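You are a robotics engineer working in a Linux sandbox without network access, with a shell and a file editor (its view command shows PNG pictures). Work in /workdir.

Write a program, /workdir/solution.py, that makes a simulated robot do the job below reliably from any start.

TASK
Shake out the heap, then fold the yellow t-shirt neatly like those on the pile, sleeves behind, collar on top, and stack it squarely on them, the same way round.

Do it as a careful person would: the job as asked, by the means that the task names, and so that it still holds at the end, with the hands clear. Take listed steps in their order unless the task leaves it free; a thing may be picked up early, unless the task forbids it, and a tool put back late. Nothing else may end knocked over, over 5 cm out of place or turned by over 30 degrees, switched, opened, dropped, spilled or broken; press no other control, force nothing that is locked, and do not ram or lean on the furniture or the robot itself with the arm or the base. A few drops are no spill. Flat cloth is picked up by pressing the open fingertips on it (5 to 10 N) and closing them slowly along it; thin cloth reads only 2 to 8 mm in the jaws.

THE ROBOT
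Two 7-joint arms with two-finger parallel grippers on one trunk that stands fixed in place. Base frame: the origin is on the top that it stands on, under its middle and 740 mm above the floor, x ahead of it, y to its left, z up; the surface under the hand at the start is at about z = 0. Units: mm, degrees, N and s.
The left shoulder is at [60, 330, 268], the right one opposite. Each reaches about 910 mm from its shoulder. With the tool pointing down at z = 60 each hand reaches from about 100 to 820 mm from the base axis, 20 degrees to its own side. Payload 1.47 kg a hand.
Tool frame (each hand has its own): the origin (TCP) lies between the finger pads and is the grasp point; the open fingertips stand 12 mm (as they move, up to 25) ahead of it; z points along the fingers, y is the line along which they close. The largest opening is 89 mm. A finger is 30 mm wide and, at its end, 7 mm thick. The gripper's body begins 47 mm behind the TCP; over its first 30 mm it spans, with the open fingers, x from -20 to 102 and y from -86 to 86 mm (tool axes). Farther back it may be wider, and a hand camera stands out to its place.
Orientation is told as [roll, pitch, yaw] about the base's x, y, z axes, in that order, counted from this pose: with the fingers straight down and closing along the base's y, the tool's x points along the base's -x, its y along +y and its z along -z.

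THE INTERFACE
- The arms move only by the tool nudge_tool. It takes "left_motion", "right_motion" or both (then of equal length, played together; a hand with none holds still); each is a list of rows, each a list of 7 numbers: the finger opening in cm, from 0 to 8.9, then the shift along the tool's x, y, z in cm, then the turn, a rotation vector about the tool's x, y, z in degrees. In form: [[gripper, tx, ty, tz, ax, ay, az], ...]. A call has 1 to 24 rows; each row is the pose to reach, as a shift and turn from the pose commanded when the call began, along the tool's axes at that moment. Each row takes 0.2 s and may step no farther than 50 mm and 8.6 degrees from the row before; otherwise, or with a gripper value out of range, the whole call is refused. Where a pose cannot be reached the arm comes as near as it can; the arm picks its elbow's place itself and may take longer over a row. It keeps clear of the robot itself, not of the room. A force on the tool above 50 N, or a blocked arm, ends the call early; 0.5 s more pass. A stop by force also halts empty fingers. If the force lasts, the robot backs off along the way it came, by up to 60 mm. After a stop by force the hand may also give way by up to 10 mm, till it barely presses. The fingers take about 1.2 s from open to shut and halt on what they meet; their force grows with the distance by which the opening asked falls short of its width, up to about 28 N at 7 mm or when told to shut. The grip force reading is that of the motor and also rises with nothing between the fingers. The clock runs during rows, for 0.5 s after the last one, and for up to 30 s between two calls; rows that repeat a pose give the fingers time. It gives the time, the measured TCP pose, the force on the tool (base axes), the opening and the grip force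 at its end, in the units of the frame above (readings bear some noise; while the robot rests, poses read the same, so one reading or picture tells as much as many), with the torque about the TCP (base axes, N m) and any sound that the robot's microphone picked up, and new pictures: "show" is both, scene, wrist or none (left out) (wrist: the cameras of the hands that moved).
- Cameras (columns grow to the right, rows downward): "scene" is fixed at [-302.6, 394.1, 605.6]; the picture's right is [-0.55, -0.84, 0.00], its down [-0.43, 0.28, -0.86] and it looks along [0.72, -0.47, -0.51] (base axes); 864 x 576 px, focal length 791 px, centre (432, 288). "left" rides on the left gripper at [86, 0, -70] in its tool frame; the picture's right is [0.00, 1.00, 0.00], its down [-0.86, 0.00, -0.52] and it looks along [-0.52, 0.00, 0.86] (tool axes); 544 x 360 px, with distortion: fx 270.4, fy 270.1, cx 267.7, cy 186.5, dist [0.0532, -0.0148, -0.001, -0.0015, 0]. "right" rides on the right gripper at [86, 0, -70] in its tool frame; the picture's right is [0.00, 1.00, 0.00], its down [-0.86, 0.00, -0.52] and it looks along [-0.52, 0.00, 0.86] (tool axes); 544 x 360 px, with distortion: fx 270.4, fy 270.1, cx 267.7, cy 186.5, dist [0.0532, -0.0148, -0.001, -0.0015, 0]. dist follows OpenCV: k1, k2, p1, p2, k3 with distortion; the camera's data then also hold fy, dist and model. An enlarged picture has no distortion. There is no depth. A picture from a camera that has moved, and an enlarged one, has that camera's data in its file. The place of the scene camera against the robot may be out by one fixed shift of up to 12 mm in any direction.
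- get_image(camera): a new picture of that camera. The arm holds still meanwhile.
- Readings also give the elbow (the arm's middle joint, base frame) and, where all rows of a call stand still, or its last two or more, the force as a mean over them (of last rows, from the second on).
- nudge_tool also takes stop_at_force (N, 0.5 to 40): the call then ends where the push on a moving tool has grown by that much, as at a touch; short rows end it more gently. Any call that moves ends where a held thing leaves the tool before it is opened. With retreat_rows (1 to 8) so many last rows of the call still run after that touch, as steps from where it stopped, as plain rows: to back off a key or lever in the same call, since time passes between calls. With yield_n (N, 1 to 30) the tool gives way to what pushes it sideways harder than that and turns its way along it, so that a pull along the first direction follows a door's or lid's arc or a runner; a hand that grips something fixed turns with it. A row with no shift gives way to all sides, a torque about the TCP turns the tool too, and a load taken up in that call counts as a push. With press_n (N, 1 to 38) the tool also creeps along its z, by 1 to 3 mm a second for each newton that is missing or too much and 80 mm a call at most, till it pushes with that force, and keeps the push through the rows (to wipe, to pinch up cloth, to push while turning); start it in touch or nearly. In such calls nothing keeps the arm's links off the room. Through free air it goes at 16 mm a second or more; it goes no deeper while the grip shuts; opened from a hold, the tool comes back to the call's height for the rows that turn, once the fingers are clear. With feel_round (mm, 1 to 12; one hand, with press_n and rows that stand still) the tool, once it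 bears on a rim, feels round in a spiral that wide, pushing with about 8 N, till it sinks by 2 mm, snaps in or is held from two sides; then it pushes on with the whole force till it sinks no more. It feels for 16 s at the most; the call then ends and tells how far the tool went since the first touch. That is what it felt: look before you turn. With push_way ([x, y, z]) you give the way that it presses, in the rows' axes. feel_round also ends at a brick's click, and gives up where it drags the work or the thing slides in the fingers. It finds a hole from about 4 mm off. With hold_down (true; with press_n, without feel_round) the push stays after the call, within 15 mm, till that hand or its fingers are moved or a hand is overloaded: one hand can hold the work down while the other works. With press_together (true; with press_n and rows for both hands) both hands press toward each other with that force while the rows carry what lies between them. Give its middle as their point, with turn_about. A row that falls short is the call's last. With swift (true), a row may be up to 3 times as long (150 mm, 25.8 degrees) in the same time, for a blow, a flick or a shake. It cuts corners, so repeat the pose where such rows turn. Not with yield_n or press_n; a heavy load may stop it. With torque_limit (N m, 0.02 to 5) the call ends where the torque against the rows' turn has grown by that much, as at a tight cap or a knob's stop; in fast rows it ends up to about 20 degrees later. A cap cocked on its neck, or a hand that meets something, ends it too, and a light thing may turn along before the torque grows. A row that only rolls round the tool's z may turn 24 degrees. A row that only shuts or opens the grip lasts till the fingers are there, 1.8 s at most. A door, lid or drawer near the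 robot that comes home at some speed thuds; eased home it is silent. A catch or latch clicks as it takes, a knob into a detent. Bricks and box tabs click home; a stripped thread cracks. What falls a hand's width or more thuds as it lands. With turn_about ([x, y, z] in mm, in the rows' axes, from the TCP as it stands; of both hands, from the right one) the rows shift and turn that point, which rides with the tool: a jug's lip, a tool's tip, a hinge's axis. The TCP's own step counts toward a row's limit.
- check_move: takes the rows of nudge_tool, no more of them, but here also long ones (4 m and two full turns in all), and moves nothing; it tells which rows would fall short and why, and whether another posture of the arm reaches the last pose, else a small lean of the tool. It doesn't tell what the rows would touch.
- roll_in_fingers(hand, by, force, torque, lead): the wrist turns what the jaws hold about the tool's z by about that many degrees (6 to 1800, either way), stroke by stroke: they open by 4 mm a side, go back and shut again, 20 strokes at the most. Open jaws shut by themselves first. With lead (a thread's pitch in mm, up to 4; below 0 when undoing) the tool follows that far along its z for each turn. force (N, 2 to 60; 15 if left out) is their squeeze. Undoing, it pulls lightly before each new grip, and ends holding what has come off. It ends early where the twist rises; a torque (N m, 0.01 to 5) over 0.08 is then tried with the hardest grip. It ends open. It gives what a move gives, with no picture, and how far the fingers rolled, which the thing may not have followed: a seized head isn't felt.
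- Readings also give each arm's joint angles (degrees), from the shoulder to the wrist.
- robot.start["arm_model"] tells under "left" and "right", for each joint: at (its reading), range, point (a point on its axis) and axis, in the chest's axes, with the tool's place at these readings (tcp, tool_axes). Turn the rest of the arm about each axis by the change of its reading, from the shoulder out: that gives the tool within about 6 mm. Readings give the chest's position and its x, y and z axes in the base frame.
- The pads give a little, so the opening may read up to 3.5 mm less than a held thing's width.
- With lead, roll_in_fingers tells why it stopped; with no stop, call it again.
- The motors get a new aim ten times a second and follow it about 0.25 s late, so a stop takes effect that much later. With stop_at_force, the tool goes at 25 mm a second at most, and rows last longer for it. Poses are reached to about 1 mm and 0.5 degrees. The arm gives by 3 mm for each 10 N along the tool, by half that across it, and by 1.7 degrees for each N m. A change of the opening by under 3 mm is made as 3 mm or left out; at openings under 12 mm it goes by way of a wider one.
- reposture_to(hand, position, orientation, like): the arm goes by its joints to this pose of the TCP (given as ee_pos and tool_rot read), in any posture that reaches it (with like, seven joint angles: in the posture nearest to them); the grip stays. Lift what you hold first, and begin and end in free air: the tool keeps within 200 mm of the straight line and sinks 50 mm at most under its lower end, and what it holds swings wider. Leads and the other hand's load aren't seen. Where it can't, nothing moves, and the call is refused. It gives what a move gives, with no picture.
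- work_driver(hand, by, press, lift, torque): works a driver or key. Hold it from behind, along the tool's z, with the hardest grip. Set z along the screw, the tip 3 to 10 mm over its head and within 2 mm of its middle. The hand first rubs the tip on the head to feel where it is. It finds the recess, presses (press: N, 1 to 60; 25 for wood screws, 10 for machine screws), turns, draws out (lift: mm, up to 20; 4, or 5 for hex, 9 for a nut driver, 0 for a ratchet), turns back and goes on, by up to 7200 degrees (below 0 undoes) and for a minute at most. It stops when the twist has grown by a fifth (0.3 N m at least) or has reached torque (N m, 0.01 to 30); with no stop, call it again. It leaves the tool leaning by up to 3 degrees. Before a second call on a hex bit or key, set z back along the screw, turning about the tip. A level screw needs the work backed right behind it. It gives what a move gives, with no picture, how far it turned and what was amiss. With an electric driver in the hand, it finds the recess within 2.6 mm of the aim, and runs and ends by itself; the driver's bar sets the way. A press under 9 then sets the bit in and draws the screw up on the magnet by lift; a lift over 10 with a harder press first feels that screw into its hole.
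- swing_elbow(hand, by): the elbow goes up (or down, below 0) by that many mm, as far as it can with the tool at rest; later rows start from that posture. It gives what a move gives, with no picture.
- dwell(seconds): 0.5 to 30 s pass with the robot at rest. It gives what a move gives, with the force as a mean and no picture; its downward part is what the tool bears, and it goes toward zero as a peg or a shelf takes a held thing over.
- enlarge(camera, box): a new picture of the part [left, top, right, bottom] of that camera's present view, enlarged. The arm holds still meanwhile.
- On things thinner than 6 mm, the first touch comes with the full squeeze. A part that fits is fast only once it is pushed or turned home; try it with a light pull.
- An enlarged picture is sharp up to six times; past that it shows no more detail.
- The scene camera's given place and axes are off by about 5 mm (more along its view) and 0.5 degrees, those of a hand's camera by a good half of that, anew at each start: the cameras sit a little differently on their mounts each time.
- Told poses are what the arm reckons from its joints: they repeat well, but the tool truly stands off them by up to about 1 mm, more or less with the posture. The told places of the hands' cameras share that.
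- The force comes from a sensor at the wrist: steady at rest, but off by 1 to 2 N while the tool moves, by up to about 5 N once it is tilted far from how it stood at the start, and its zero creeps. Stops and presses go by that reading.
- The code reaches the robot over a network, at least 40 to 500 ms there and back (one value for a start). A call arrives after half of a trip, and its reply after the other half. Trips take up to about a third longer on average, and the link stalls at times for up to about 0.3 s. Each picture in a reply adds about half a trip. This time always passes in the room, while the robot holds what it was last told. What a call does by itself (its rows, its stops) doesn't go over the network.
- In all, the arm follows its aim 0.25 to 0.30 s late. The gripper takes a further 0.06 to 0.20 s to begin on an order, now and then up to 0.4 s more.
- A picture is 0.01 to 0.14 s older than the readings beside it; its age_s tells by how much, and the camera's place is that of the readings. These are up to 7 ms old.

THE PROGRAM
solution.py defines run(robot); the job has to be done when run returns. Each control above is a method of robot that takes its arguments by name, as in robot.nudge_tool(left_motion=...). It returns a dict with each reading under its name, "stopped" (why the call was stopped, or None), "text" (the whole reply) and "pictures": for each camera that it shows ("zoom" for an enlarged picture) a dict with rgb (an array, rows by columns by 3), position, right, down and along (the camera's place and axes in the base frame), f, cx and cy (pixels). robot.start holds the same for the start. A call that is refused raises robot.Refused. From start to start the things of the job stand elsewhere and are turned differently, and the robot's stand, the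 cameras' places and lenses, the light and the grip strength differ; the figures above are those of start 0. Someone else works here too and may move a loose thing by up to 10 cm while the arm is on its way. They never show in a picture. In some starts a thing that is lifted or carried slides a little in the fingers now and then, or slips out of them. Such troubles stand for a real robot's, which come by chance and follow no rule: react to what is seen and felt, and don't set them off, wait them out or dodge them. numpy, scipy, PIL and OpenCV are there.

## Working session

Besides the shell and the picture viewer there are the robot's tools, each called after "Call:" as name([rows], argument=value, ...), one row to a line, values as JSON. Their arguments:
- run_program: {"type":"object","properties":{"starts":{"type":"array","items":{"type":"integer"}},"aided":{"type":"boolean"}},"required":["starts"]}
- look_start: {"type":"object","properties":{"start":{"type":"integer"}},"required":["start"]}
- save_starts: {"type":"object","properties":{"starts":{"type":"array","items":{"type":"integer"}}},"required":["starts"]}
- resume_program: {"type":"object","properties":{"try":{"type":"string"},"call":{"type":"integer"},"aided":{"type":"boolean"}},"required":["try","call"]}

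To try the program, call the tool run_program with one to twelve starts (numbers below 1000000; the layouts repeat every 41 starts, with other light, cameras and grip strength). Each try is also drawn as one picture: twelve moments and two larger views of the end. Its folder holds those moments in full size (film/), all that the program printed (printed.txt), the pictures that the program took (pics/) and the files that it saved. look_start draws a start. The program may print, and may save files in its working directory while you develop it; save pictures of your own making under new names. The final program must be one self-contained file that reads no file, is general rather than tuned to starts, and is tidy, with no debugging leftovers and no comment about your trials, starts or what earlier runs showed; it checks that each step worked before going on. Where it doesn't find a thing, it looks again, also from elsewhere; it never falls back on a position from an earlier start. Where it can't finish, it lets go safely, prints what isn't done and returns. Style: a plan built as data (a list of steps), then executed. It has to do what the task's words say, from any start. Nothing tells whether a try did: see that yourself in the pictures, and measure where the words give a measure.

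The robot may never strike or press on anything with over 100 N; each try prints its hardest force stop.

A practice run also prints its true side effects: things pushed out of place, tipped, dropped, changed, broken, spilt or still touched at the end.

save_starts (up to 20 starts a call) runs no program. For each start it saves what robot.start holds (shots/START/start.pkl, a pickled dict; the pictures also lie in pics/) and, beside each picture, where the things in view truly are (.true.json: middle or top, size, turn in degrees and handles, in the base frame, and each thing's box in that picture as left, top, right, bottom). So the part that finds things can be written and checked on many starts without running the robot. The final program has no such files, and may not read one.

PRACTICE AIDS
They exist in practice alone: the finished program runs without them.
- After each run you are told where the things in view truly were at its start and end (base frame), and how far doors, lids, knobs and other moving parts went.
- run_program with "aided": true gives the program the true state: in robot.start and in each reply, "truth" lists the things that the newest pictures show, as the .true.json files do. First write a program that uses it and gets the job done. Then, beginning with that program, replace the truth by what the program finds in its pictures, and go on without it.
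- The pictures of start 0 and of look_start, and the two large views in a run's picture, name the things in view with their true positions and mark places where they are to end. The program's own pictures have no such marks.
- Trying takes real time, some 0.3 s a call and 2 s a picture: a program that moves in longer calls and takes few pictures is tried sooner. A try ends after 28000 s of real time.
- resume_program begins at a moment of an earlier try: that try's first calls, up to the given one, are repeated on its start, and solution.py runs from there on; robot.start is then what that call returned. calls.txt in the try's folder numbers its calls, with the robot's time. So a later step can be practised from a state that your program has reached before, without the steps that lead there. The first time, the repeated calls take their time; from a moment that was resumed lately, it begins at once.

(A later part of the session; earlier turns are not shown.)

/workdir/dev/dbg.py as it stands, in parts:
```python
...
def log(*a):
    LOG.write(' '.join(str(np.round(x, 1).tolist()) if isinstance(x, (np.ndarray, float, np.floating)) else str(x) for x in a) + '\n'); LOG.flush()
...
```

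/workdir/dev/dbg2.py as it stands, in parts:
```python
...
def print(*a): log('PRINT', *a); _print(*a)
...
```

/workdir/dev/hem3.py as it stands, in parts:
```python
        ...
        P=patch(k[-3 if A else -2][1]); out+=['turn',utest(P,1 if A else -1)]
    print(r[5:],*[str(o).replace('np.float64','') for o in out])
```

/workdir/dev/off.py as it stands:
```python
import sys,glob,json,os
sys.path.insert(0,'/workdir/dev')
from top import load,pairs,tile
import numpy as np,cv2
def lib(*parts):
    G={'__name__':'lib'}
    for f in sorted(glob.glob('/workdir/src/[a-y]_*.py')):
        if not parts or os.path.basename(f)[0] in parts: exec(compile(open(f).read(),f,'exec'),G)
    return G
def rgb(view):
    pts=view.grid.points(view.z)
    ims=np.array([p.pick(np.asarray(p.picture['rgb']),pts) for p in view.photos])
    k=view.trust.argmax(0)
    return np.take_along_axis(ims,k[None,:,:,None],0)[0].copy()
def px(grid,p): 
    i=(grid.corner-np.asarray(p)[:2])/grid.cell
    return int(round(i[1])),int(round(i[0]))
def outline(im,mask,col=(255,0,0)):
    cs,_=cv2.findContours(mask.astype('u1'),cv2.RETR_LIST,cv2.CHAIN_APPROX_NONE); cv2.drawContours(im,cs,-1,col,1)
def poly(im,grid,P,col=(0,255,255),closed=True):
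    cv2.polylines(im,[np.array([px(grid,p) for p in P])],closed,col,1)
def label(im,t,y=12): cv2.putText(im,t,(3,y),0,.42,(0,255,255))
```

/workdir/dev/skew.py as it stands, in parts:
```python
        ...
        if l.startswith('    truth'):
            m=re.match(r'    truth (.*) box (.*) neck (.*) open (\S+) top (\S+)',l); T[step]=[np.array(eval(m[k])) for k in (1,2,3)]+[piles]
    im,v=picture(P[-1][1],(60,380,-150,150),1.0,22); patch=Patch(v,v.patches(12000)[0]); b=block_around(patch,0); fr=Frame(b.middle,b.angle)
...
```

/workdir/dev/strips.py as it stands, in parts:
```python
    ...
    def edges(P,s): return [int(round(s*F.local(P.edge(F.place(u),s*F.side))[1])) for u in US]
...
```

```bash
cd /workdir && python dev/ends.py runs/044_start{84,48,65,53,125} && for s in 84 48; do echo "== $s"; awk '/===== stack/,/CHECK stack/' runs/044_start$s/log.txt | cut -c1-330; done
```

```text
044_start84 packet [217.1, 1.5] -2.1 221.1 175.7
   stack collar end [[248, 139], [41, 160]] fold end [[267, 316], [57, 334]] neck [265, 226] z2 top 59.0 low [-4, -1] 356
   push  collar end [[-103, -109], [-120, 72]] fold end [[119, -85], [101, 86]] neck [-119, -24] z30 top 77.0 low [-1, -1] 0
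044_start48 packet [219.0, 19.4] -7.0 225.6 175.9
   stack collar end [[230, 118], [26, 150]] fold end [[255, 293], [51, 322]] neck [251, 205] z2 top 74.0 low [-5, -3] 357
   push  collar end [[-88, -103], [-95, 75]] fold end [[120, -97], [120, 81]] neck [-100, -13] z43 top 84.0 low [-2, 2] 0
044_start65 packet [210.5, 2.4] 0.5 214.0 178.9
   stack collar end [[72, 143], [125, 154]] fold end [[144, 333], [80, 336]] neck [78, 257] z97 top 322.0 low [-10, -1] -3
   push  collar end [[-95, -72], [-88, 97]] fold end [[123, -86], [121, 87]] neck [-99, 18] z43 top 79.0 low [-10, -1] -1
044_start53 packet [215.4, -17.3] 4.6 223.0 189.8
   stack collar end [[63, 155], [253, 162]] fold end [[48, 347], [249, 354]] neck [265, 257] z2 top 69.0 low [-11, -3] -3
   push  collar end [[-115, -90], [-104, 108]] fold end [[102, -100], [109, 89]] neck [-121, -1] z31 top 77.0 low [-6, -1] -1
044_start125 packet [468.5, -2.2] 180.2 210.0 183.1
   stack collar end [[-3, 156], [-180, 173]] fold end [[-178, 349], [15, 338]] neck [-131, 262] z31 top 55.0 low [-5, -4] -4
   push  collar end [[-104, -103], [-110, 85]] fold end [[116, -97], [116, 84]] neck [-115, -9] z42 top 79.0 low [1, -2] -1
== 84
===== stack the shirt
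#133 [1746s t=339.1] nudge {'show': 'wrist', 'swift': True}  | l [329, 110, 440] [0, 26, 0] F[0.2, -0.2, -0.5] w88.3 e93 j9,-3,19,84,15,121,-147 | r [330, -108, 439] [0, 26, 0] F[-0.2, 0.1, -0.6] w88.3 e99 j67,-3,-36,84,13,120,-144
#134 [1747s t=341.8] repos {'like': [71, -3, -40, 84, 13, 120, -144]}  | l [329, 110, 440] [0, 26, 0] F[0.2, -0.1, -0.6] w88.3 e97 j61,-3,-30,84,13,120,-145
    truth [[206.0, 30.0, 51.0], [195.0, -39.0, 56.0], [211.0, -31.0, 14.0], [210.0, 30.0, 11.0]] box [[110.0, -80.0, 7.0], [321.0, -87.0, 8.0], [327.0, 88.0, 11.0], [120.0, 98.0, 5.0]] neck [107.0, 10.0, 2.0] open 0.3 top 59.0
LOOK [219.7, 2.0] 37640
BLOCK [217.2, 2.4] -2.1 221.2 176.6
PACKET True 221.2 176.6 96.4
    rooms [-33, 31] 0.2s
#136 [1753s t=348.3] nudge {'swift': True}  | l [302, 67, 126] [-45, -4, -90] F[0.1, 0.1, -0.7] w49.6 e177 j23,16,8,119,23,84,110 | r [302, -67, 127] [45, -4, 86] F[0.1, -0.2, -0.1] w50.4 e170 j26,15,4,121,26,83,110
#137 [1754s t=349.8] nudge   | l [335, 63, 42] [-45, -5, -90] F[0.1, 0.1, -0.5] w49.6 e235 j23,30,7,113,21,76,106 | r [335, -67, 42] [45, -5, 86] F[0.0, 0.1, -0.1] w50.4 e228 j26,29,3,115,25,76,106
#138 [1760s t=351.6] nudge   | l [300, 65, 42] [-45, -4, -90] F[0.6, 0.1, -0.4] w49.6 e217 j24,26,8,121,23,73,107 | r [301, -67, 41] [44, -4, 86] F[0.1, -0.2, -0.2] w50.4 e209 j27,25,4,123,27,72,106
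#139 [1774s t=354.1] nudge   | l [301, 66, 42] [-45, -4, -90] F[0.3, -0.4, -0.5] w7.6 e217 j24,26,8,121,23,73,106 | r [300, -68, 41] [45, -4, 86] F[-0.3, 0.2, -0.1] w6.9 e209 j27,24,4,123,27,72,106
#140 [1801s t=357.7] nudge {'show': 'both'}  | l [307, 69, 320] [-18, -5, -91] F[0.0, -1.7, -0.8] w7.1 e36 j25,-14,10,116,16,91,121 | r [304, -70, 321] [18, -5, 87] F[-0.5, 1.6, -0.4] w6.4 e31 j28,-16,7,118,17,90,125
    WATCH
    truth [[279.0, 57.0, 130.0], [280.0, -54.0, 129.0], [289.0, -39.0, 175.0], [294.0, 37.0, 175.0]] box [[248.0, 94.0, 149.0], [249.0, -80.0, 147.0], [314.0, -81.0, 154.0], [313.0, 96.0, 109.0]] neck [305.0, 11.0, 74.0] open 0.1 top 318.0
#141 [1828s t=362.8] nudge {'show': 'both'}  | l [502, 322, 320] [0, -5, -87] F[0.0, -1.4, -0.9] w6.9 e74 j8,-8,-9,110,4,77,91 | r [503, 183, 320] [-18, -4, 94] F[-0.2, 1.7, -0.5] w6.4 e191 j44,31,14,66,-19,71,146
    WATCH
    truth [[487.0, 307.0, 124.0], [499.0, 198.0, 125.0], [504.0, 210.0, 172.0], [504.0, 291.0, 171.0]] box [[452.0, 341.0, 142.0], [478.0, 167.0, 140.0], [540.0, 170.0, 120.0], [516.0, 353.0, 99.0]] neck [514.0, 259.0, 74.0] open 0.1 top 317.0
#142 [1857s t=367.9] nudge {'show': 'both'}  | l [276, 308, 84] [-16, -4, -86] F[1.4, -0.2, 1.4] w7.1 e-7 j9,-24,-9,164,2,55,93 | r [277, 172, 84] [0, -5, 93] F[0.0, 0.5, 0.7] w6.4 e156 j48,24,19,114,-9,39,159
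    WATCH
    truth [[405.0, 317.0, 54.0], [412.0, 197.0, 54.0], [391.0, 211.0, 50.0], [383.0, 290.0, 53.0]] box [[256.0, 331.0, 55.0], [279.0, 152.0, 66.0], [492.0, 189.0, 41.0], [456.0, 362.0, 30.0]] neck [479.0, 277.0, 31.0] open 0.3 top 82.0
#143 [1880s t=372.0] nudge {'show': 'both'}  | l [253, 308, 192] [-30, -3, -86] F[-0.1, -0.1, -0.7] w35.6 e-25 j10,-27,-9,148,2,88,96 | r [249, 169, 183] [0, -5, 93] F[0.0, -0.1, -0.6] w35.6 e119 j48,12,22,112,-3,53,158
    WATCH
    truth [[406.0, 317.0, 54.0], [413.0, 198.0, 53.0], [391.0, 211.0, 50.0], [384.0, 290.0, 53.0]] box [[239.0, 325.0, 60.0], [257.0, 165.0, 67.0], [492.0, 189.0, 40.0], [456.0, 361.0, 29.0]] neck [478.0, 277.0, 30.0] open 0.3 top 78.0
#145 [1882s t=377.8] nudge {'swift': True}  | r [400, -301, 399] [-4, 9, -25] F[-0.2, 0.6, -0.1] w88.8 e43 j51,-21,-36,103,-9,104,-139
#146 [1885s t=383.9] repos {'like': [6, 0, 0, 88, 8, 119, -162]}  | l [400, 257, 399] [0, 28, 10] F[-0.1, 0.0, -0.7] w35.6 e111 j10,0,-4,88,8,119,-162
#147 [1887s t=385.8] nudge {'show': 'wrist'}  | l [400, 257, 399] [0, 28, 10] F[-0.2, 0.1, -0.5] w88.8 e111 j10,0,-4,88,8,119,-162
BLOCK [360.4, 254.2] 188.1 235.0 184.4
    piles [([360.0, 250.0, 31.0], -177.0), ([364.0, 251.0, 10.0], 179.0)]
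    truth [[406.0, 317.0, 54.0], [413.0, 198.0, 53.0], [391.0, 211.0, 50.0], [384.0, 290.0, 53.0]] box [[239.0, 325.0, 60.0], [257.0, 165.0, 67.0], [492.0, 189.0, 40.0], [456.0, 361.0, 29.0]] neck [478.0, 277.0, 30.0] open 0.3 top 78.0
STACK [360.4, 254.2] -171.9 235.0 184.4 over 16.9
CHECK stack the shirt ok
== 48
===== stack the shirt
#138 [1874s t=357.6] nudge {'show': 'wrist', 'swift': True}  | l [329, 110, 440] [0, 26, 0] F[-0.1, -0.6, 0.3] w88.9 e93 j11,-3,17,84,15,121,-147 | r [330, -109, 439] [0, 26, 0] F[0.3, -0.4, 0.7] w88.9 e99 j65,-3,-34,84,13,120,-144
#139 [1875s t=360.2] repos {'like': [71, -3, -40, 84, 13, 121, -144]}  | l [329, 111, 440] [0, 26, 0] F[0.0, -0.9, 0.5] w88.9 e99 j68,-3,-37,84,13,121,-144
    truth [[191.0, 74.0, 60.0], [209.0, -29.0, 49.0], [217.0, -10.0, 12.0], [222.0, 79.0, 11.0]] box [[113.0, -55.0, 10.0], [318.0, -77.0, 13.0], [337.0, 96.0, 13.0], [132.0, 121.0, 4.0]] neck [114.0, 33.0, 2.0] open 0.3 top 74.0
LOOK [221.5, 19.6] 37206
BLOCK [219.3, 20.4] -7.1 226.3 174.9
PACKET True 226.3 174.9 94.0
    rooms [-32, 32] 0.2s
#141 [1880s t=366.9] nudge {'swift': True}  | l [306, 75, 126] [-45, -4, -95] F[-0.1, -0.4, 0.4] w49.5 e180 j27,17,5,117,20,87,106 | r [299, -55, 127] [45, -4, 81] F[0.6, -0.3, 1.0] w49.9 e165 j28,14,3,123,30,81,114
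#142 [1884s t=368.5] nudge   | l [340, 71, 43] [-45, -5, -95] F[-0.1, -0.6, 0.4] w49.5 e233 j28,31,2,111,20,79,102 | r [334, -59, 42] [45, -5, 81] F[0.8, -0.5, 0.7] w49.9 e225 j26,28,2,117,29,74,107
#143 [1891s t=370.4] nudge   | l [306, 75, 42] [-45, -4, -95] F[0.1, -0.6, 0.4] w49.5 e216 j29,27,3,118,21,76,103 | r [300, -55, 42] [45, -4, 81] F[0.4, -0.2, 1.0] w49.9 e206 j28,24,3,124,30,70,108
#144 [1910s t=373.6] nudge   | l [306, 75, 42] [-45, -4, -95] F[0.0, -0.7, 0.7] w7.7 e216 j29,27,3,118,21,76,103 | r [300, -56, 42] [45, -4, 81] F[0.5, -0.3, 1.1] w7.7 e206 j28,24,3,124,30,70,108
#145 [1934s t=377.3] nudge {'show': 'both'}  | l [317, 79, 321] [-18, -5, -97] F[-0.1, -1.8, -0.1] w7.3 e45 j30,-13,5,114,14,92,116 | r [302, -58, 321] [19, -5, 82] F[0.3, 1.2, 0.2] w7.3 e32 j30,-16,6,118,18,88,131
    WATCH
    truth [[288.0, 66.0, 137.0], [272.0, -25.0, 132.0], [290.0, -16.0, 196.0], [300.0, 74.0, 190.0]] box [[240.0, -52.0, 148.0], [296.0, -76.0, 303.0], [317.0, 108.0, 306.0], [253.0, 109.0, 157.0]] neck [300.0, 15.0, 88.0] open 0.1 top 320.0
#146 [1963s t=382.6] nudge {'show': 'both'}  | l [499, 316, 320] [0, -5, -88] F[0.0, -2.0, -0.1] w7.3 e70 j14,-8,-13,111,3,77,92 | r [499, 178, 320] [-16, -4, 93] F[-0.4, 2.2, -0.3] w6.8 e190 j44,30,13,66,-17,72,146
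    WATCH
    truth [[488.0, 301.0, 132.0], [494.0, 207.0, 127.0], [509.0, 218.0, 191.0], [498.0, 310.0, 184.0]] box [[446.0, 337.0, 151.0], [469.0, 173.0, 141.0], [528.0, 172.0, 258.0], [508.0, 340.0, 240.0]] neck [513.0, 248.0, 86.0] open 0.1 top 320.0
#147 [1995s t=388.1] nudge {'show': 'both'}  | l [272, 306, 86] [-16, -4, -87] F[1.4, -1.5, 3.1] w7.7 e-14 j13,-25,-13,165,0,55,94 | r [273, 170, 83] [0, -5, 92] F[0.2, 0.5, 3.0] w7.3 e153 j49,23,18,115,-8,39,160
    WATCH
    truth [[400.0, 301.0, 52.0], [409.0, 193.0, 47.0], [366.0, 215.0, 62.0], [357.0, 309.0, 65.0]] box [[257.0, 329.0, 56.0], [272.0, 154.0, 74.0], [458.0, 173.0, 49.0], [445.0, 348.0, 46.0]] neck [458.0, 261.0, 43.0] open 0.3 top 85.0
#148 [2016s t=392.4] nudge {'show': 'both'}  | l [250, 306, 192] [-30, -4, -86] F[0.2, -0.5, 0.2] w36.1 e-25 j14,-28,-13,148,1,89,97 | r [244, 168, 183] [0, -5, 92] F[0.0, 0.4, 0.1] w35.6 e115 j49,11,21,113,-3,52,159
    WATCH
    truth [[401.0, 300.0, 51.0], [410.0, 193.0, 46.0], [368.0, 216.0, 62.0], [358.0, 309.0, 66.0]] box [[238.0, 333.0, 58.0], [247.0, 156.0, 66.0], [459.0, 172.0, 48.0], [446.0, 349.0, 45.0]] neck [459.0, 261.0, 43.0] open 0.3 top 84.0
#150 [2019s t=398.4] nudge {'swift': True}  | r [400, -300, 398] [-4, 9, -25] F[0.0, -0.1, 0.6] w88.4 e45 j54,-22,-38,104,-10,103,-138
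#151 [2022s t=404.7] repos {'like': [7, -1, 0, 89, 8, 119, -162]}  | l [396, 251, 400] [0, 28, 9] F[-0.1, -0.5, 0.3] w36.1 e108 j16,-1,-9,89,8,119,-162
#152 [2024s t=406.7] nudge {'show': 'wrist'}  | l [396, 252, 400] [0, 28, 9] F[-0.1, -0.5, 0.0] w88.9 e108 j16,-1,-9,89,8,119,-162
BLOCK [345.5, 250.1] 182.8 235.2 183.4
    piles [([358.0, 247.0, 31.0], -178.0), ([363.0, 250.0, 10.0], 179.0)]
    truth [[401.0, 300.0, 51.0], [410.0, 193.0, 46.0], [368.0, 216.0, 62.0], [358.0, 309.0, 66.0]] box [[238.0, 333.0, 58.0], [247.0, 156.0, 66.0], [459.0, 172.0, 48.0], [446.0, 349.0, 45.0]] neck [459.0, 261.0, 43.0] open 0.3 top 84.0
STACK [345.5, 250.1] -177.2 235.2 183.4 over 16.5
CHECK stack the shirt ok
```

```bash
cd /workdir && for s in 65 53 125; do echo "== $s"; awk '/===== stack/,/CHECK stack/' runs/044_start$s/log.txt | grep -A2 "'both'" | grep -v WATCH | cut -c1-300; done; ls runs/044_start84/pics | tail -40; cat dev/sheet.py | head -30
```

```text
== 65
#135 [1772s t=323.6] nudge {'show': 'both'}  | l [296, 74, 321] [-18, -5, -89] F[0.1, -2.6, -0.6] w7.6 e25 j29,-17,6,119,17,90,124 | r [297, -68, 322] [18, -5, 90] F[-0.3, 3.1, -0.6] w8.0 e31 j30,-16,7,117,17,91,124
    truth [[271.0, 59.0, 135.0], [263.0, -57.0, 132.0], [282.0, -41.0, 213.0], [275.0, 61.0, 211.0]] box [[232.0, -91.0, 151.0], [296.0, -91.0, 310.0], [294.0, 102.0, 310.0], [241.0, 89.0, 149.0]] neck [294.0, -12.0, 97.0] open 0.1 top 322.0
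#136 [1806s t=328.2] nudge {'show': 'both'}  | l [499, 326, 320] [0, -5, -86] F[-0.1, -1.8, -0.2] w7.6 e72 j15,-8,-16,110,3,77,93 | r [502, 185, 319] [-18, -3, 94] F[-0.3, 3.3, -0.5] w7.6 e190 j45,31,13,65,-19,71,145
    truth [[488.0, 313.0, 131.0], [496.0, 196.0, 123.0], [508.0, 211.0, 207.0], [491.0, 313.0, 207.0]] box [[458.0, 345.0, 145.0], [470.0, 158.0, 139.0], [533.0, 171.0, 253.0], [515.0, 341.0, 263.0]] neck [520.0, 243.0, 94.0] open 0.1 top 322.0
#137 [1837s t=332.6] nudge {'show': 'both'}  | l [274, 308, 84] [-15, -4, -85] F[1.4, -1.9, 2.1] w7.6 e-13 j14,-25,-14,165,0,54,96 | r [278, 168, 85] [-1, -5, 94] F[0.2, 2.7, 1.4] w8.0 e154 j48,23,19,115,-8,39,158
    truth [[408.0, 307.0, 46.0], [410.0, 180.0, 47.0], [350.0, 199.0, 61.0], [345.0, 298.0, 53.0]] box [[261.0, 334.0, 54.0], [282.0, 145.0, 73.0], [453.0, 156.0, 42.0], [449.0, 324.0, 49.0]] neck [459.0, 235.0, 43.0] open 0.3 top 86.0
#138 [1858s t=336.1] nudge {'show': 'both'}  | l [251, 306, 192] [-30, -2, -85] F[0.1, 0.3, -0.3] w36.4 e-23 j15,-27,-13,148,1,89,99 | r [248, 165, 181] [1, -5, 94] F[-0.4, 0.4, -0.6] w35.6 e118 j48,12,22,112,-2,53,156
    truth [[407.0, 307.0, 45.0], [410.0, 180.0, 46.0], [350.0, 200.0, 61.0], [344.0, 298.0, 53.0]] box [[230.0, 325.0, 56.0], [243.0, 151.0, 60.0], [452.0, 156.0, 41.0], [448.0, 324.0, 49.0]] neck [458.0, 235.0, 43.0] open 0.3 top 80.0
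== 53
#124 [1461s t=286.4] nudge {'show': 'both'}  | l [299, 65, 320] [-18, -5, -85] F[-0.2, -0.8, -0.2] w6.8 e28 j28,-16,8,118,18,89,128 | r [309, -87, 320] [18, -5, 94] F[-0.5, 1.2, -0.2] w5.6 e33 j30,-16,4,117,14,92,118
    truth [[285.0, 42.0, 126.0], [286.0, -69.0, 125.0], [303.0, -41.0, 160.0], [301.0, 7.0, 202.0]] box [[246.0, 74.0, 141.0], [254.0, -96.0, 165.0], [326.0, -111.0, 109.0], [302.0, 85.0, 287.0]] neck [310.0, -4.0, 83.0] open 0.1 top 318.0
#125 [1502s t=291.1] nudge {'show': 'both'}  | l [506, 329, 320] [0, -5, -86] F[0.4, -1.5, -0.2] w6.8 e77 j14,-7,-16,110,3,77,92 | r [509, 176, 320] [-18, -4, 94] F[-0.4, 1.4, -0.2] w5.2 e190 j44,30,11,66,-18,70,144
    truth [[507.0, 306.0, 122.0], [508.0, 192.0, 120.0], [525.0, 219.0, 158.0], [517.0, 270.0, 198.0]] box [[470.0, 341.0, 136.0], [479.0, 163.0, 160.0], [552.0, 148.0, 101.0], [525.0, 349.0, 266.0]] neck [527.0, 254.0, 84.0] open 0.1 top 315.0
#126 [1547s t=295.6] nudge {'show': 'both'}  | l [279, 312, 85] [-14, -4, -86] F[1.1, -0.2, 1.7] w6.8 e-16 j13,-26,-14,165,0,53,95 | r [283, 163, 85] [0, -5, 94] F[0.7, 0.5, 3.0] w5.2 e152 j48,22,17,116,-7,39,156
    truth [[425.0, 305.0, 46.0], [410.0, 179.0, 57.0], [413.0, 217.0, 63.0], [365.0, 256.0, 60.0]] box [[264.0, 333.0, 47.0], [283.0, 141.0, 65.0], [477.0, 146.0, 36.0], [472.0, 342.0, 42.0]] neck [482.0, 253.0, 31.0] open 0.3 top 81.0
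#127 [1573s t=299.1] nudge {'show': 'both'}  | l [258, 313, 191] [-28, -3, -86] F[0.0, 0.6, 0.2] w35.6 e-27 j14,-28,-13,148,0,87,97 | r [256, 160, 182] [0, -5, 94] F[-0.2, -0.2, 0.1] w35.6 e115 j48,11,20,113,-2,52,155
    truth [[425.0, 306.0, 46.0], [411.0, 179.0, 57.0], [414.0, 218.0, 63.0], [366.0, 256.0, 60.0]] box [[253.0, 336.0, 59.0], [260.0, 147.0, 58.0], [476.0, 145.0, 36.0], [472.0, 342.0, 42.0]] neck [482.0, 253.0, 31.0] open 0.3 top 76.0
== 125
#141 [1718s t=320.9] nudge {'show': 'both'}  | l [388, 70, 320] [18, -5, -91] F[0.4, -1.6, -0.5] w7.5 e-61 j-4,-33,37,131,16,59,115 | r [386, -76, 320] [-18, -5, 90] F[-0.2, 2.0, -0.8] w6.4 e-60 j1,-32,33,132,14,58,117
    truth [[387.0, 35.0, 137.0], [375.0, -22.0, 141.0], [389.0, -29.0, 173.0], [399.0, 32.0, 172.0]] box [[377.0, 94.0, 160.0], [377.0, -87.0, 241.0], [448.0, -77.0, 112.0], [445.0, 97.0, 110.0]] neck [423.0, 9.0, 89.0] open 0.1 top 323.0
--
#144 [1758s t=327.6] nudge {'show': 'both'}  | l [501, 326, 319] [0, -5, -86] F[0.1, -1.4, -0.6] w7.2 e73 j10,-8,-12,110,3,77,92 | r [502, 180, 319] [-18, -4, 94] F[-0.2, 0.9, -0.6] w6.4 e188 j45,30,12,67,-18,70,145
    truth [[487.0, 291.0, 136.0], [483.0, 230.0, 139.0], [498.0, 224.0, 171.0], [500.0, 286.0, 169.0]] box [[472.0, 350.0, 138.0], [479.0, 176.0, 139.0], [559.0, 178.0, 109.0], [537.0, 353.0, 103.0]] neck [524.0, 263.0, 86.0] open 0.1 top 322.0
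#145 [1791s t=331.9] nudge {'show': 'both'}  | l [274, 309, 85] [-16, -4, -86] F[0.7, -1.1, 1.5] w7.5 e-11 j11,-24,-11,165,1,55,94 | r [277, 165, 85] [0, -5, 94] F[1.3, 0.6, 1.7] w6.4 e152 j48,22,18,116,-7,38,157
    truth [[395.0, 286.0, 49.0], [392.0, 215.0, 55.0], [388.0, 222.0, 54.0], [382.0, 271.0, 56.0]] box [[256.0, 334.0, 48.0], [267.0, 151.0, 52.0], [478.0, 171.0, 55.0], [453.0, 356.0, 53.0]] neck [473.0, 265.0, 42.0] open 0.3 top 87.0
#146 [1809s t=335.2] nudge {'show': 'both'}  | l [252, 309, 192] [-30, -3, -86] F[-0.2, -0.6, 0.0] w35.7 e-23 j12,-27,-11,148,2,89,97 | r [248, 164, 182] [0, -5, 94] F[0.2, -0.2, -0.3] w36.0 e116 j49,12,21,112,-2,53,157
    truth [[396.0, 286.0, 49.0], [393.0, 215.0, 55.0], [389.0, 221.0, 55.0], [383.0, 271.0, 56.0]] box [[237.0, 330.0, 70.0], [253.0, 149.0, 64.0], [478.0, 171.0, 54.0], [453.0, 357.0, 52.0]] neck [473.0, 264.0, 42.0] open 0.3 top 81.0
155_left.json
155_left.png
162_left.json
162_left.png
164_left.json
164_left.png
164_right.json
164_right.png
172_left.json
172_left.png
172_right.json
172_right.png
172_scene.json
172_scene.png
173_left.json
173_left.png
173_right.json
173_right.png
173_scene.json
173_scene.png
174_left.json
174_left.png
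174_right.json
174_right.png
174_scene.json
174_scene.png
175_left.json
175_left.png
175_right.json
175_right.png
175_scene.json
175_scene.png
179_left.json
179_left.png
181_left.json
181_left.png
188_left.json
188_left.png
195_left.json
195_left.png
import sys,glob
from PIL import Image, ImageDraw
out=sys.argv[1]; cols=int(sys.argv[2]); w=int(sys.argv[3]); fs=sys.argv[4:]
h=w*2//3
im=Image.new('RGB',(cols*w,((len(fs)+cols-1)//cols)*h))
for i,f in enumerate(fs):
    a=Image.open(f).convert('RGB'); k=min(w/a.width,h/a.height); a=a.resize((int(a.width*k),int(a.height*k)),Image.LANCZOS)
    im.paste(a,((i%cols)*w,(i//cols)*h)); ImageDraw.Draw(im).text(((i%cols)*w+4,(i//cols)*h+4),'/'.join(f.split('/')[-3:]),fill='cyan')
im.save(out,quality=90)
```

```bash
cd /workdir && fs=""; for s in 84 48 65 125; do for n in $(ls runs/044_start$s/pics/*_scene.png | tail -4 | head -3); do fs="$fs $n"; done; done; python dev/sheet.py pics/a.jpg 3 640 $fs
```

```text
(no output)
```

View /workdir/pics/a.jpg

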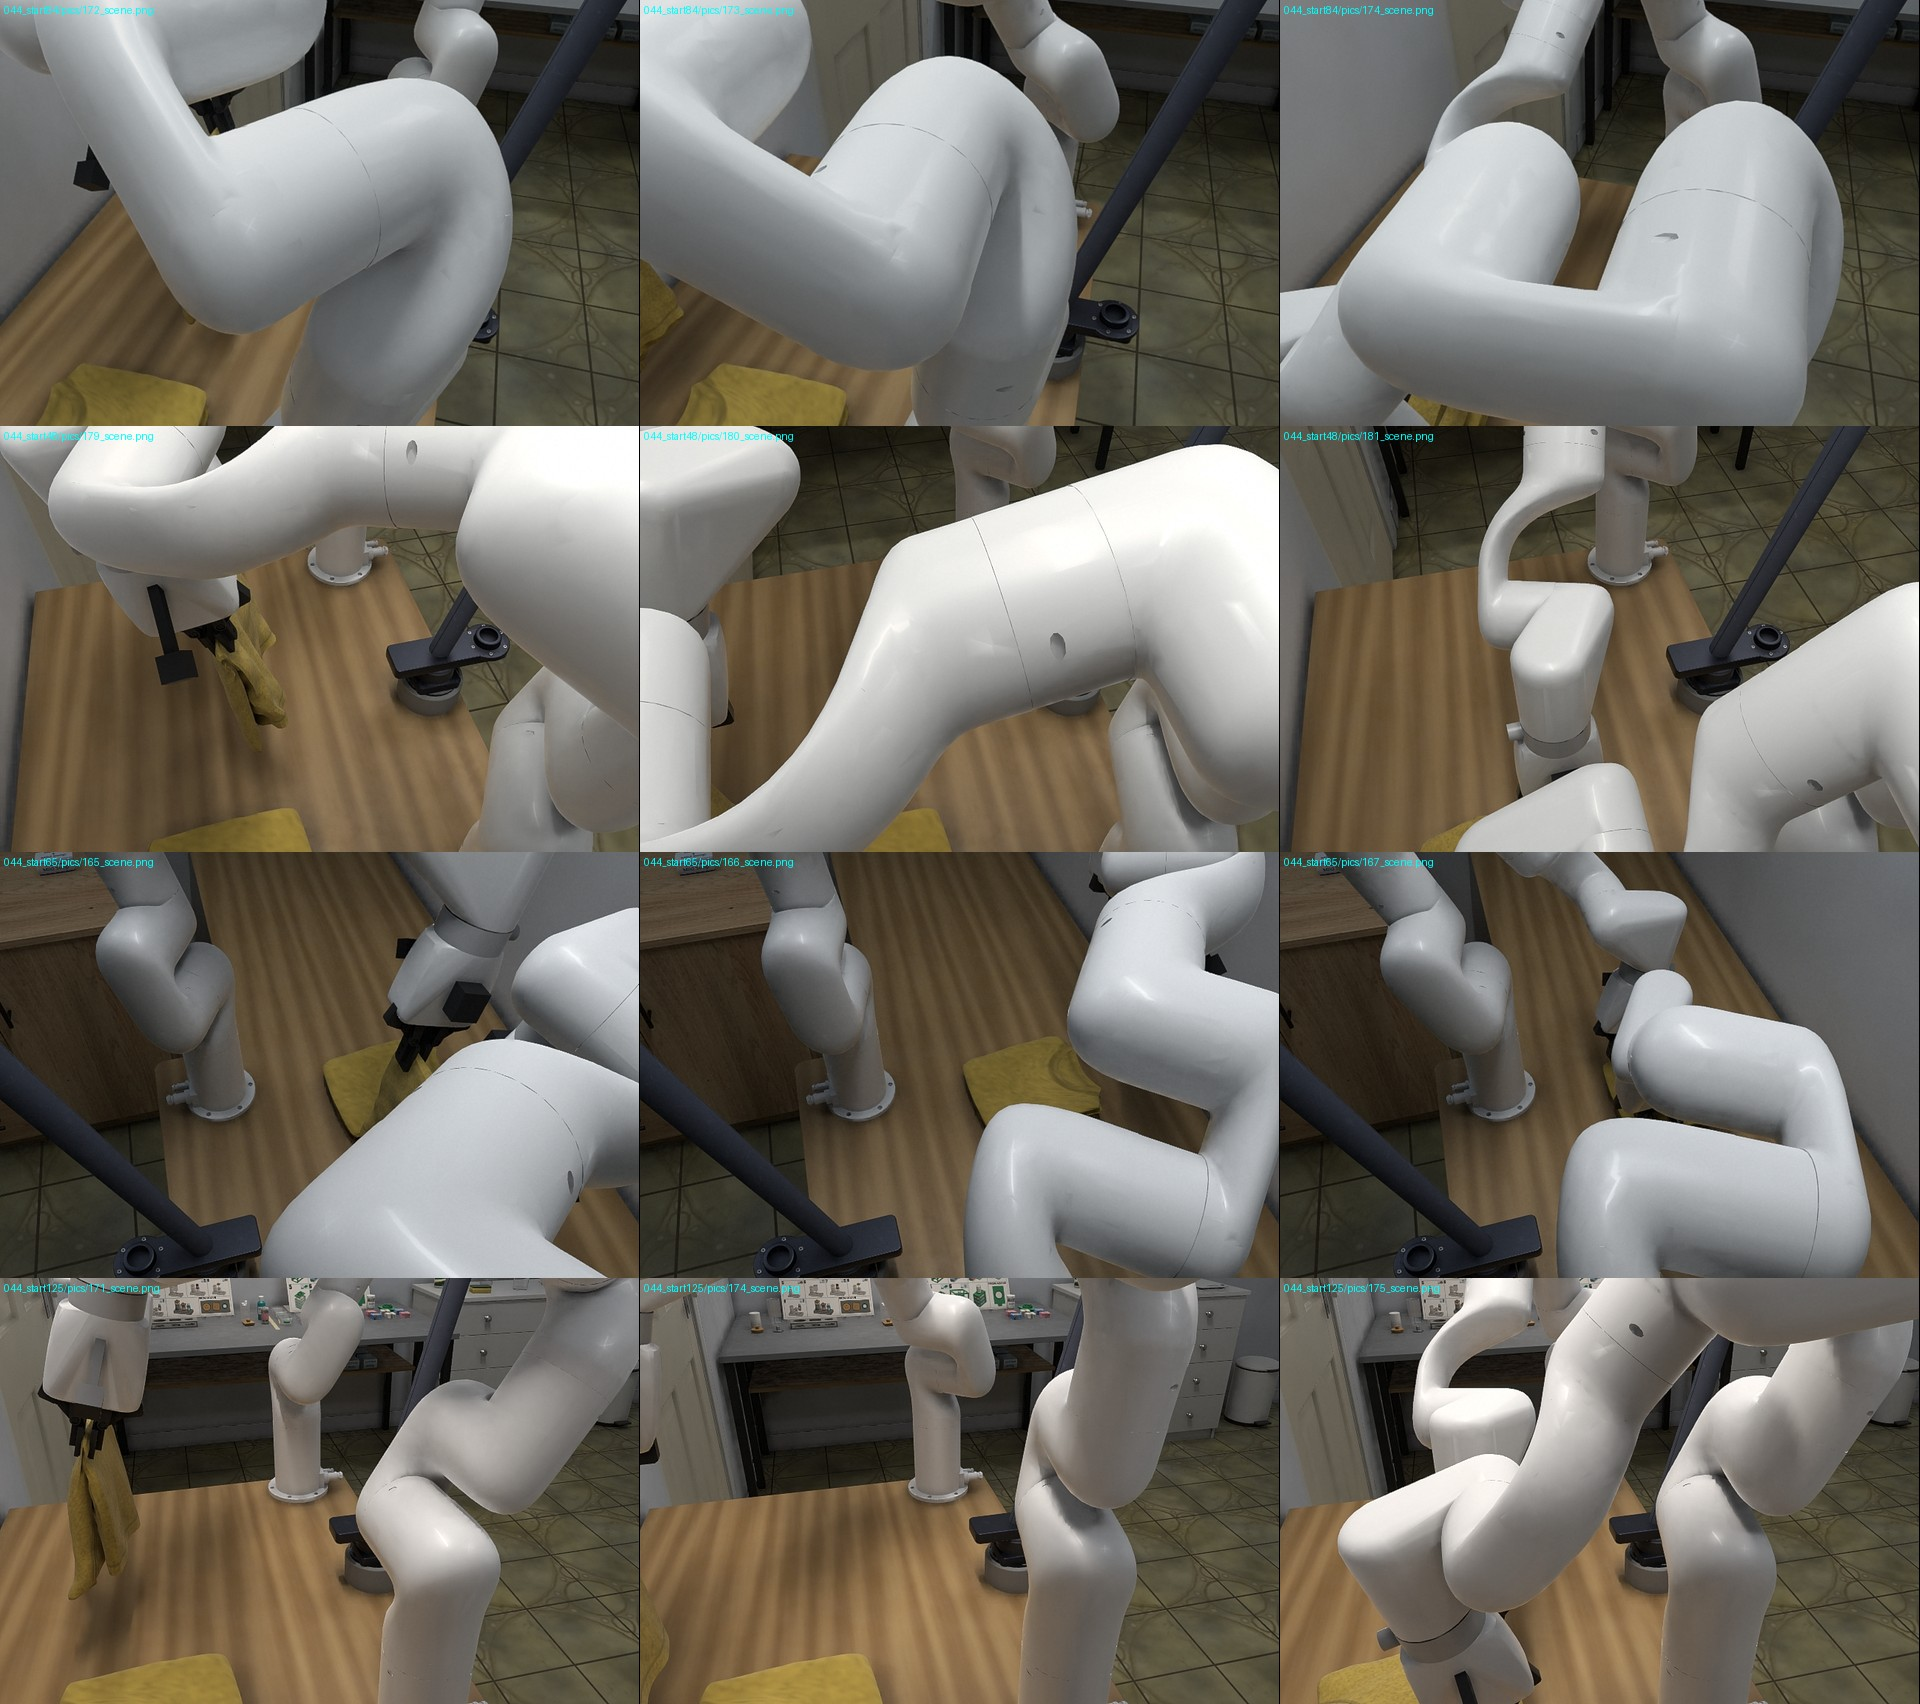

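```bash
cd /workdir && cat > dev/edges.py <<'EOF'
# edges.py runs... : true corner errors of the packet against the pile's top shirt (positive = beyond its edge)
import sys,re,numpy as np
rows={'A':[],'B':[]}
for r in sys.argv[1:]:
    piles=None; step=''; last=None
    for l in open(r+'/log.txt'):
        if l.startswith('====='): step=l[6:].strip()
        if l.startswith('    piles'): piles=eval(l[10:].replace('np.float64',''))
        if l.startswith('STACK'): over=l.split()[-1]; st='A' if abs(piles[0][1])>90 else 'B'
        if l.startswith('    truth') and piles and 'back' in step:
            m=re.match(r'    truth (.*) box (.*) neck (.*) open (\S+) top (\S+)',l); own,box,neck=[np.array(eval(m[k])) for k in (1,2,3)]
            if float(m[5])<55 or last is not None: continue
            c,a=piles[0]; a=np.radians(a); R=np.array([[np.cos(a),np.sin(a)],[-np.sin(a),np.cos(a)]]); loc=lambda p:(p[...,:2]-c[:2])@R.T
            b=loc(box); b=b[np.lexsort((b[:,1],b[:,0]>0))]; n=loc(neck); last=(b,n,m[5])
    if last is None: continue
    b,n,top=last; e=np.abs(b)-[114.5,94.5]
    ang=np.degrees((b[2:,1].mean()-b[:2,1].mean())/(b[2:,0].mean()-b[:2,0].mean()))
    rows[st].append([b[:2,0].mean(),b[2:,0].mean(),b[:2,1].mean(),b[2:,1].mean(),n[0],n[1],ang,np.ptp(b[:2,1]),np.ptp(b[2:,1]),e.max(),e.min(),float(over),float(top)]); rows[st][-1].append(r[5:])
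for st,R in rows.items():
    print(st,' '*12,*[f'{h:>7}' for h in 'collarU foldU collarV foldV neckU neckV angle collarW foldW out in seen top'.split()])
    for x in R: print(x[-1].ljust(14),*[f'{v:7.0f}' for v in x[:-1]])
    if R:
        A=np.array([x[:-1] for x in R]); print('mean'.ljust(14),*[f'{v:7.1f}' for v in A.mean(0)]); print('sd'.ljust(14),*[f'{v:7.1f}' for v in A.std(0)])
EOF
python dev/edges.py runs/04[1234]_*
```

```text
A              collarU   foldU collarV   foldV   neckU   neckV   angle collarW   foldW     out      in    seen     top
041_start0         -92     108     -10       2     -98     -11       3     175     174       3     -35      12      81
041_start19        -81     110      -2      -2     -88      -2      -0     182     173       2     -36      10      81
041_start2         -63     116      -6       1     -72       4       2     179     168       5     -53      15      87
041_start22        -79     106       7       5     -89      10      -0     168     184       2     -37       4      86
041_start5        -109     101       0       5    -103      22       1     154     182       1     -18       9      81
041_start6         -95     109      -6       9     -99     -12       4     168     173       1     -30       8      79
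042_start41        -98     122       2      -0    -107       5      -1     170     182      10     -25      18      79
042_start43       -100     121     -16       5    -107     -16       5     171     167      11     -29      22      78
042_start44       -101     116     -10       5    -105     -18       4     165     183       4     -27      16      84
042_start46        -90     121       2       2     -93       1      -0     160     170       8     -29      18      81
042_start48        -99     127       2       1     -94     -16      -0     148     174      14     -23      20      76
042_start54       -102     113       1       5    -107      -0       1     160     191       6     -16      18      83
042_start63       -107     113      -0       3    -118       1       1     196     182       4      -8      15      77
042_start65        -61     142      16       4     -69      16      -3     178     169      29     -62      30      82
043_start82       -104     111       1       6    -115      -3       1     185     173      -1     -18      12      77
043_start83        -98     116      -6       3    -107     -11       2     167     173      11     -26      17      84
043_start84       -108     114     -12      -1    -102     -43       3     167     175       6     -23      14      78
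043_start85       -104     109       7       6    -115      12      -0     186     175       6     -16      14      80
043_start87         67     120     201     327      77     307     137      98      84     275    -111      14      87
043_start88         35     119     259     321      51     281      42     167     236     345     -95      12      65
044_start125      -106     115      -9       0    -114      -8       2     187     182       8     -14      14      81
044_start48        -95     116     -10      -2    -101     -10       2     177     177       4     -23      16      84
044_start53       -111     106      11      -2    -120       2      -3     197     189      15     -12      19      76
044_start65        -91     122      14       5     -99      19      -2     168     174       9     -25      16      80
044_start84       -115     112     -19      -1    -119     -21       5     174     161      14     -27      17      78
mean             -84.3   115.4    16.7    28.3   -88.6    20.3     8.3   169.9   174.8    31.7   -32.7    15.2    80.2
sd                42.3     8.0    64.0    87.3    46.9    82.0    27.7    18.8    22.9    82.8    23.9     5.0     4.4
B              collarU   foldU collarV   foldV   neckU   neckV   angle collarW   foldW     out      in    seen     top
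041_start11        -83     106      -4       6     -91      12       3     194     188       7     -38      13      82
041_start16        -93     114       6       4     -99       4      -0     181     188       4     -25      12      75
041_start18        -85     111       3       7     -88       0       1     198     177       7     -31      13      75
041_start27        -77     111       6       6     -92       7       0     210     175      17     -40      17      76
041_start8         -80     114       3       4     -81      11       0     178     177       0     -38      12      76
042_start45        -96     116      -4       3    -104       2       2     175     175       5     -24      11      76
042_start50       -103     113      -6       4    -111       9       3     181     175       2     -17      11      74
042_start58        -99     123      -2      -0    -105      -1       1     169     176      11     -17      15      80
042_start70       -106     106     -12       3    -119      -3       4     202     188      18     -18      15      76
043_start90        -93     107       5       6    -102       6       0     169     184       4     -31       7      82
043_start91       -109     107      -2       6    -118       4       2     196     187       6     -10      14      75
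043_start92        -91     -25     172     375     -12     310     177       6      30     296     -82      18      58
043_start93       -103     107      -1      13    -117       1       4     199     182       9     -17      12      78
043_start98       -124      42     237     284     -64     294      16     176     214     296     -78      28      61
mean             -95.8    96.6    28.6    51.5   -93.1    46.8    15.2   173.7   172.6    48.8   -33.2    14.2    74.6
sd                12.4    38.4    73.0   114.8    26.9   104.3    45.0    48.2    40.7   101.1    21.0     4.6     6.7
```

```bash
cd /workdir && cat dev/rgbview.py dev/stage.py && python dev/rgbview.py 4 0.8 " -1,None" runs/044_start{84,48,65,53,125} runs/043_start{84,83,85} runs/042_start{43,48,65,70}
```

```text
# rgbview.py cols width n runs... : the last n one-hand pictures of each run, cropped round the middle
import sys,glob; sys.path.insert(0,'/workdir/dev')
from off import *
G=lib(); globals().update(G)
cols=int(sys.argv[1]); res=float(sys.argv[2]); sel=eval('slice(%s)'%sys.argv[3]); ims=[]
for r in sys.argv[4:]:
    for p in [p for p in pairs(r) if len(p)==1][sel]:
        c=load(p[0]); z=55; o=np.array(c['position']); a=np.array(c['along']); m=(o+a*(z-o[2])/a[2])[:2]
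        v=TopView([Photo(c)],Grid(m[0]+np.array([-170,170]),m[1]+np.array([-170,170]),res),z)
        im=rgb(v); im=np.clip(im*(150/np.percentile(im,90)),0,255).astype('u1'); label(im,r.split('/')[-1]+' '+p[0].split('/')[-1][:3]); ims.append(im)
tile(ims,cols,'/workdir/pics/a.jpg')
# stage.py cols res "step name" k runs... : the k-th look (slice) inside that step, from the log's order
import sys,re; sys.path.insert(0,'/workdir/dev')
from off import *
G=lib(); G.pop('__name__'); globals().update(G)
def looks(r):
    P=[p for p in pairs(r) if len(p)==2]; out=[]; step='-'; k=0
    for l in open(r+'/log.txt'):
        if l.startswith('====='): step=l[6:].strip()
        if l.startswith('#') and "'show': 'wrist'" in l and '| l ' in l and '| r ' in l and k<len(P): out.append((step,P[k])); k+=1
    return out
def picture(p,W,res,z=5):
    v=TopView([Photo(load(f)) for f in p],Grid(W[:2],W[2:],res),z); pts=v.grid.points(z)
    ims=np.array([ph.pick(np.asarray(ph.picture['rgb']),pts) for ph in v.photos]).astype(float)
    both=(v.trust>0).all(0)
    for im in ims: im*=(np.array([150,135,70])/np.median(im[both&v.cloth],0)) if (both&v.cloth).sum()>50 else 1
    im=np.clip((ims*v.trust[...,None]).sum(0)/np.maximum(v.trust.sum(0),1e-12)[...,None],0,255).astype('u1')
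    return im,v
if __name__=='__main__':
    cols=int(sys.argv[1]); res=float(sys.argv[2]); sel=eval('slice(%s)'%sys.argv[4]); ims=[]
    W=[int(x) for x in os.environ.get('WIN','50,560,-250,250').split(',')]
    for r in sys.argv[5:]:
        for s,p in [x for x in looks(r) if re.search(sys.argv[3],x[0])][sel]:
            im,v=picture(p,W,res); label(im,r.split('/')[-1][4:]+' '+p[0].split('/')[-1][:3]); ims.append(im)
    tile(ims,cols,'/workdir/pics/a.jpg')
```

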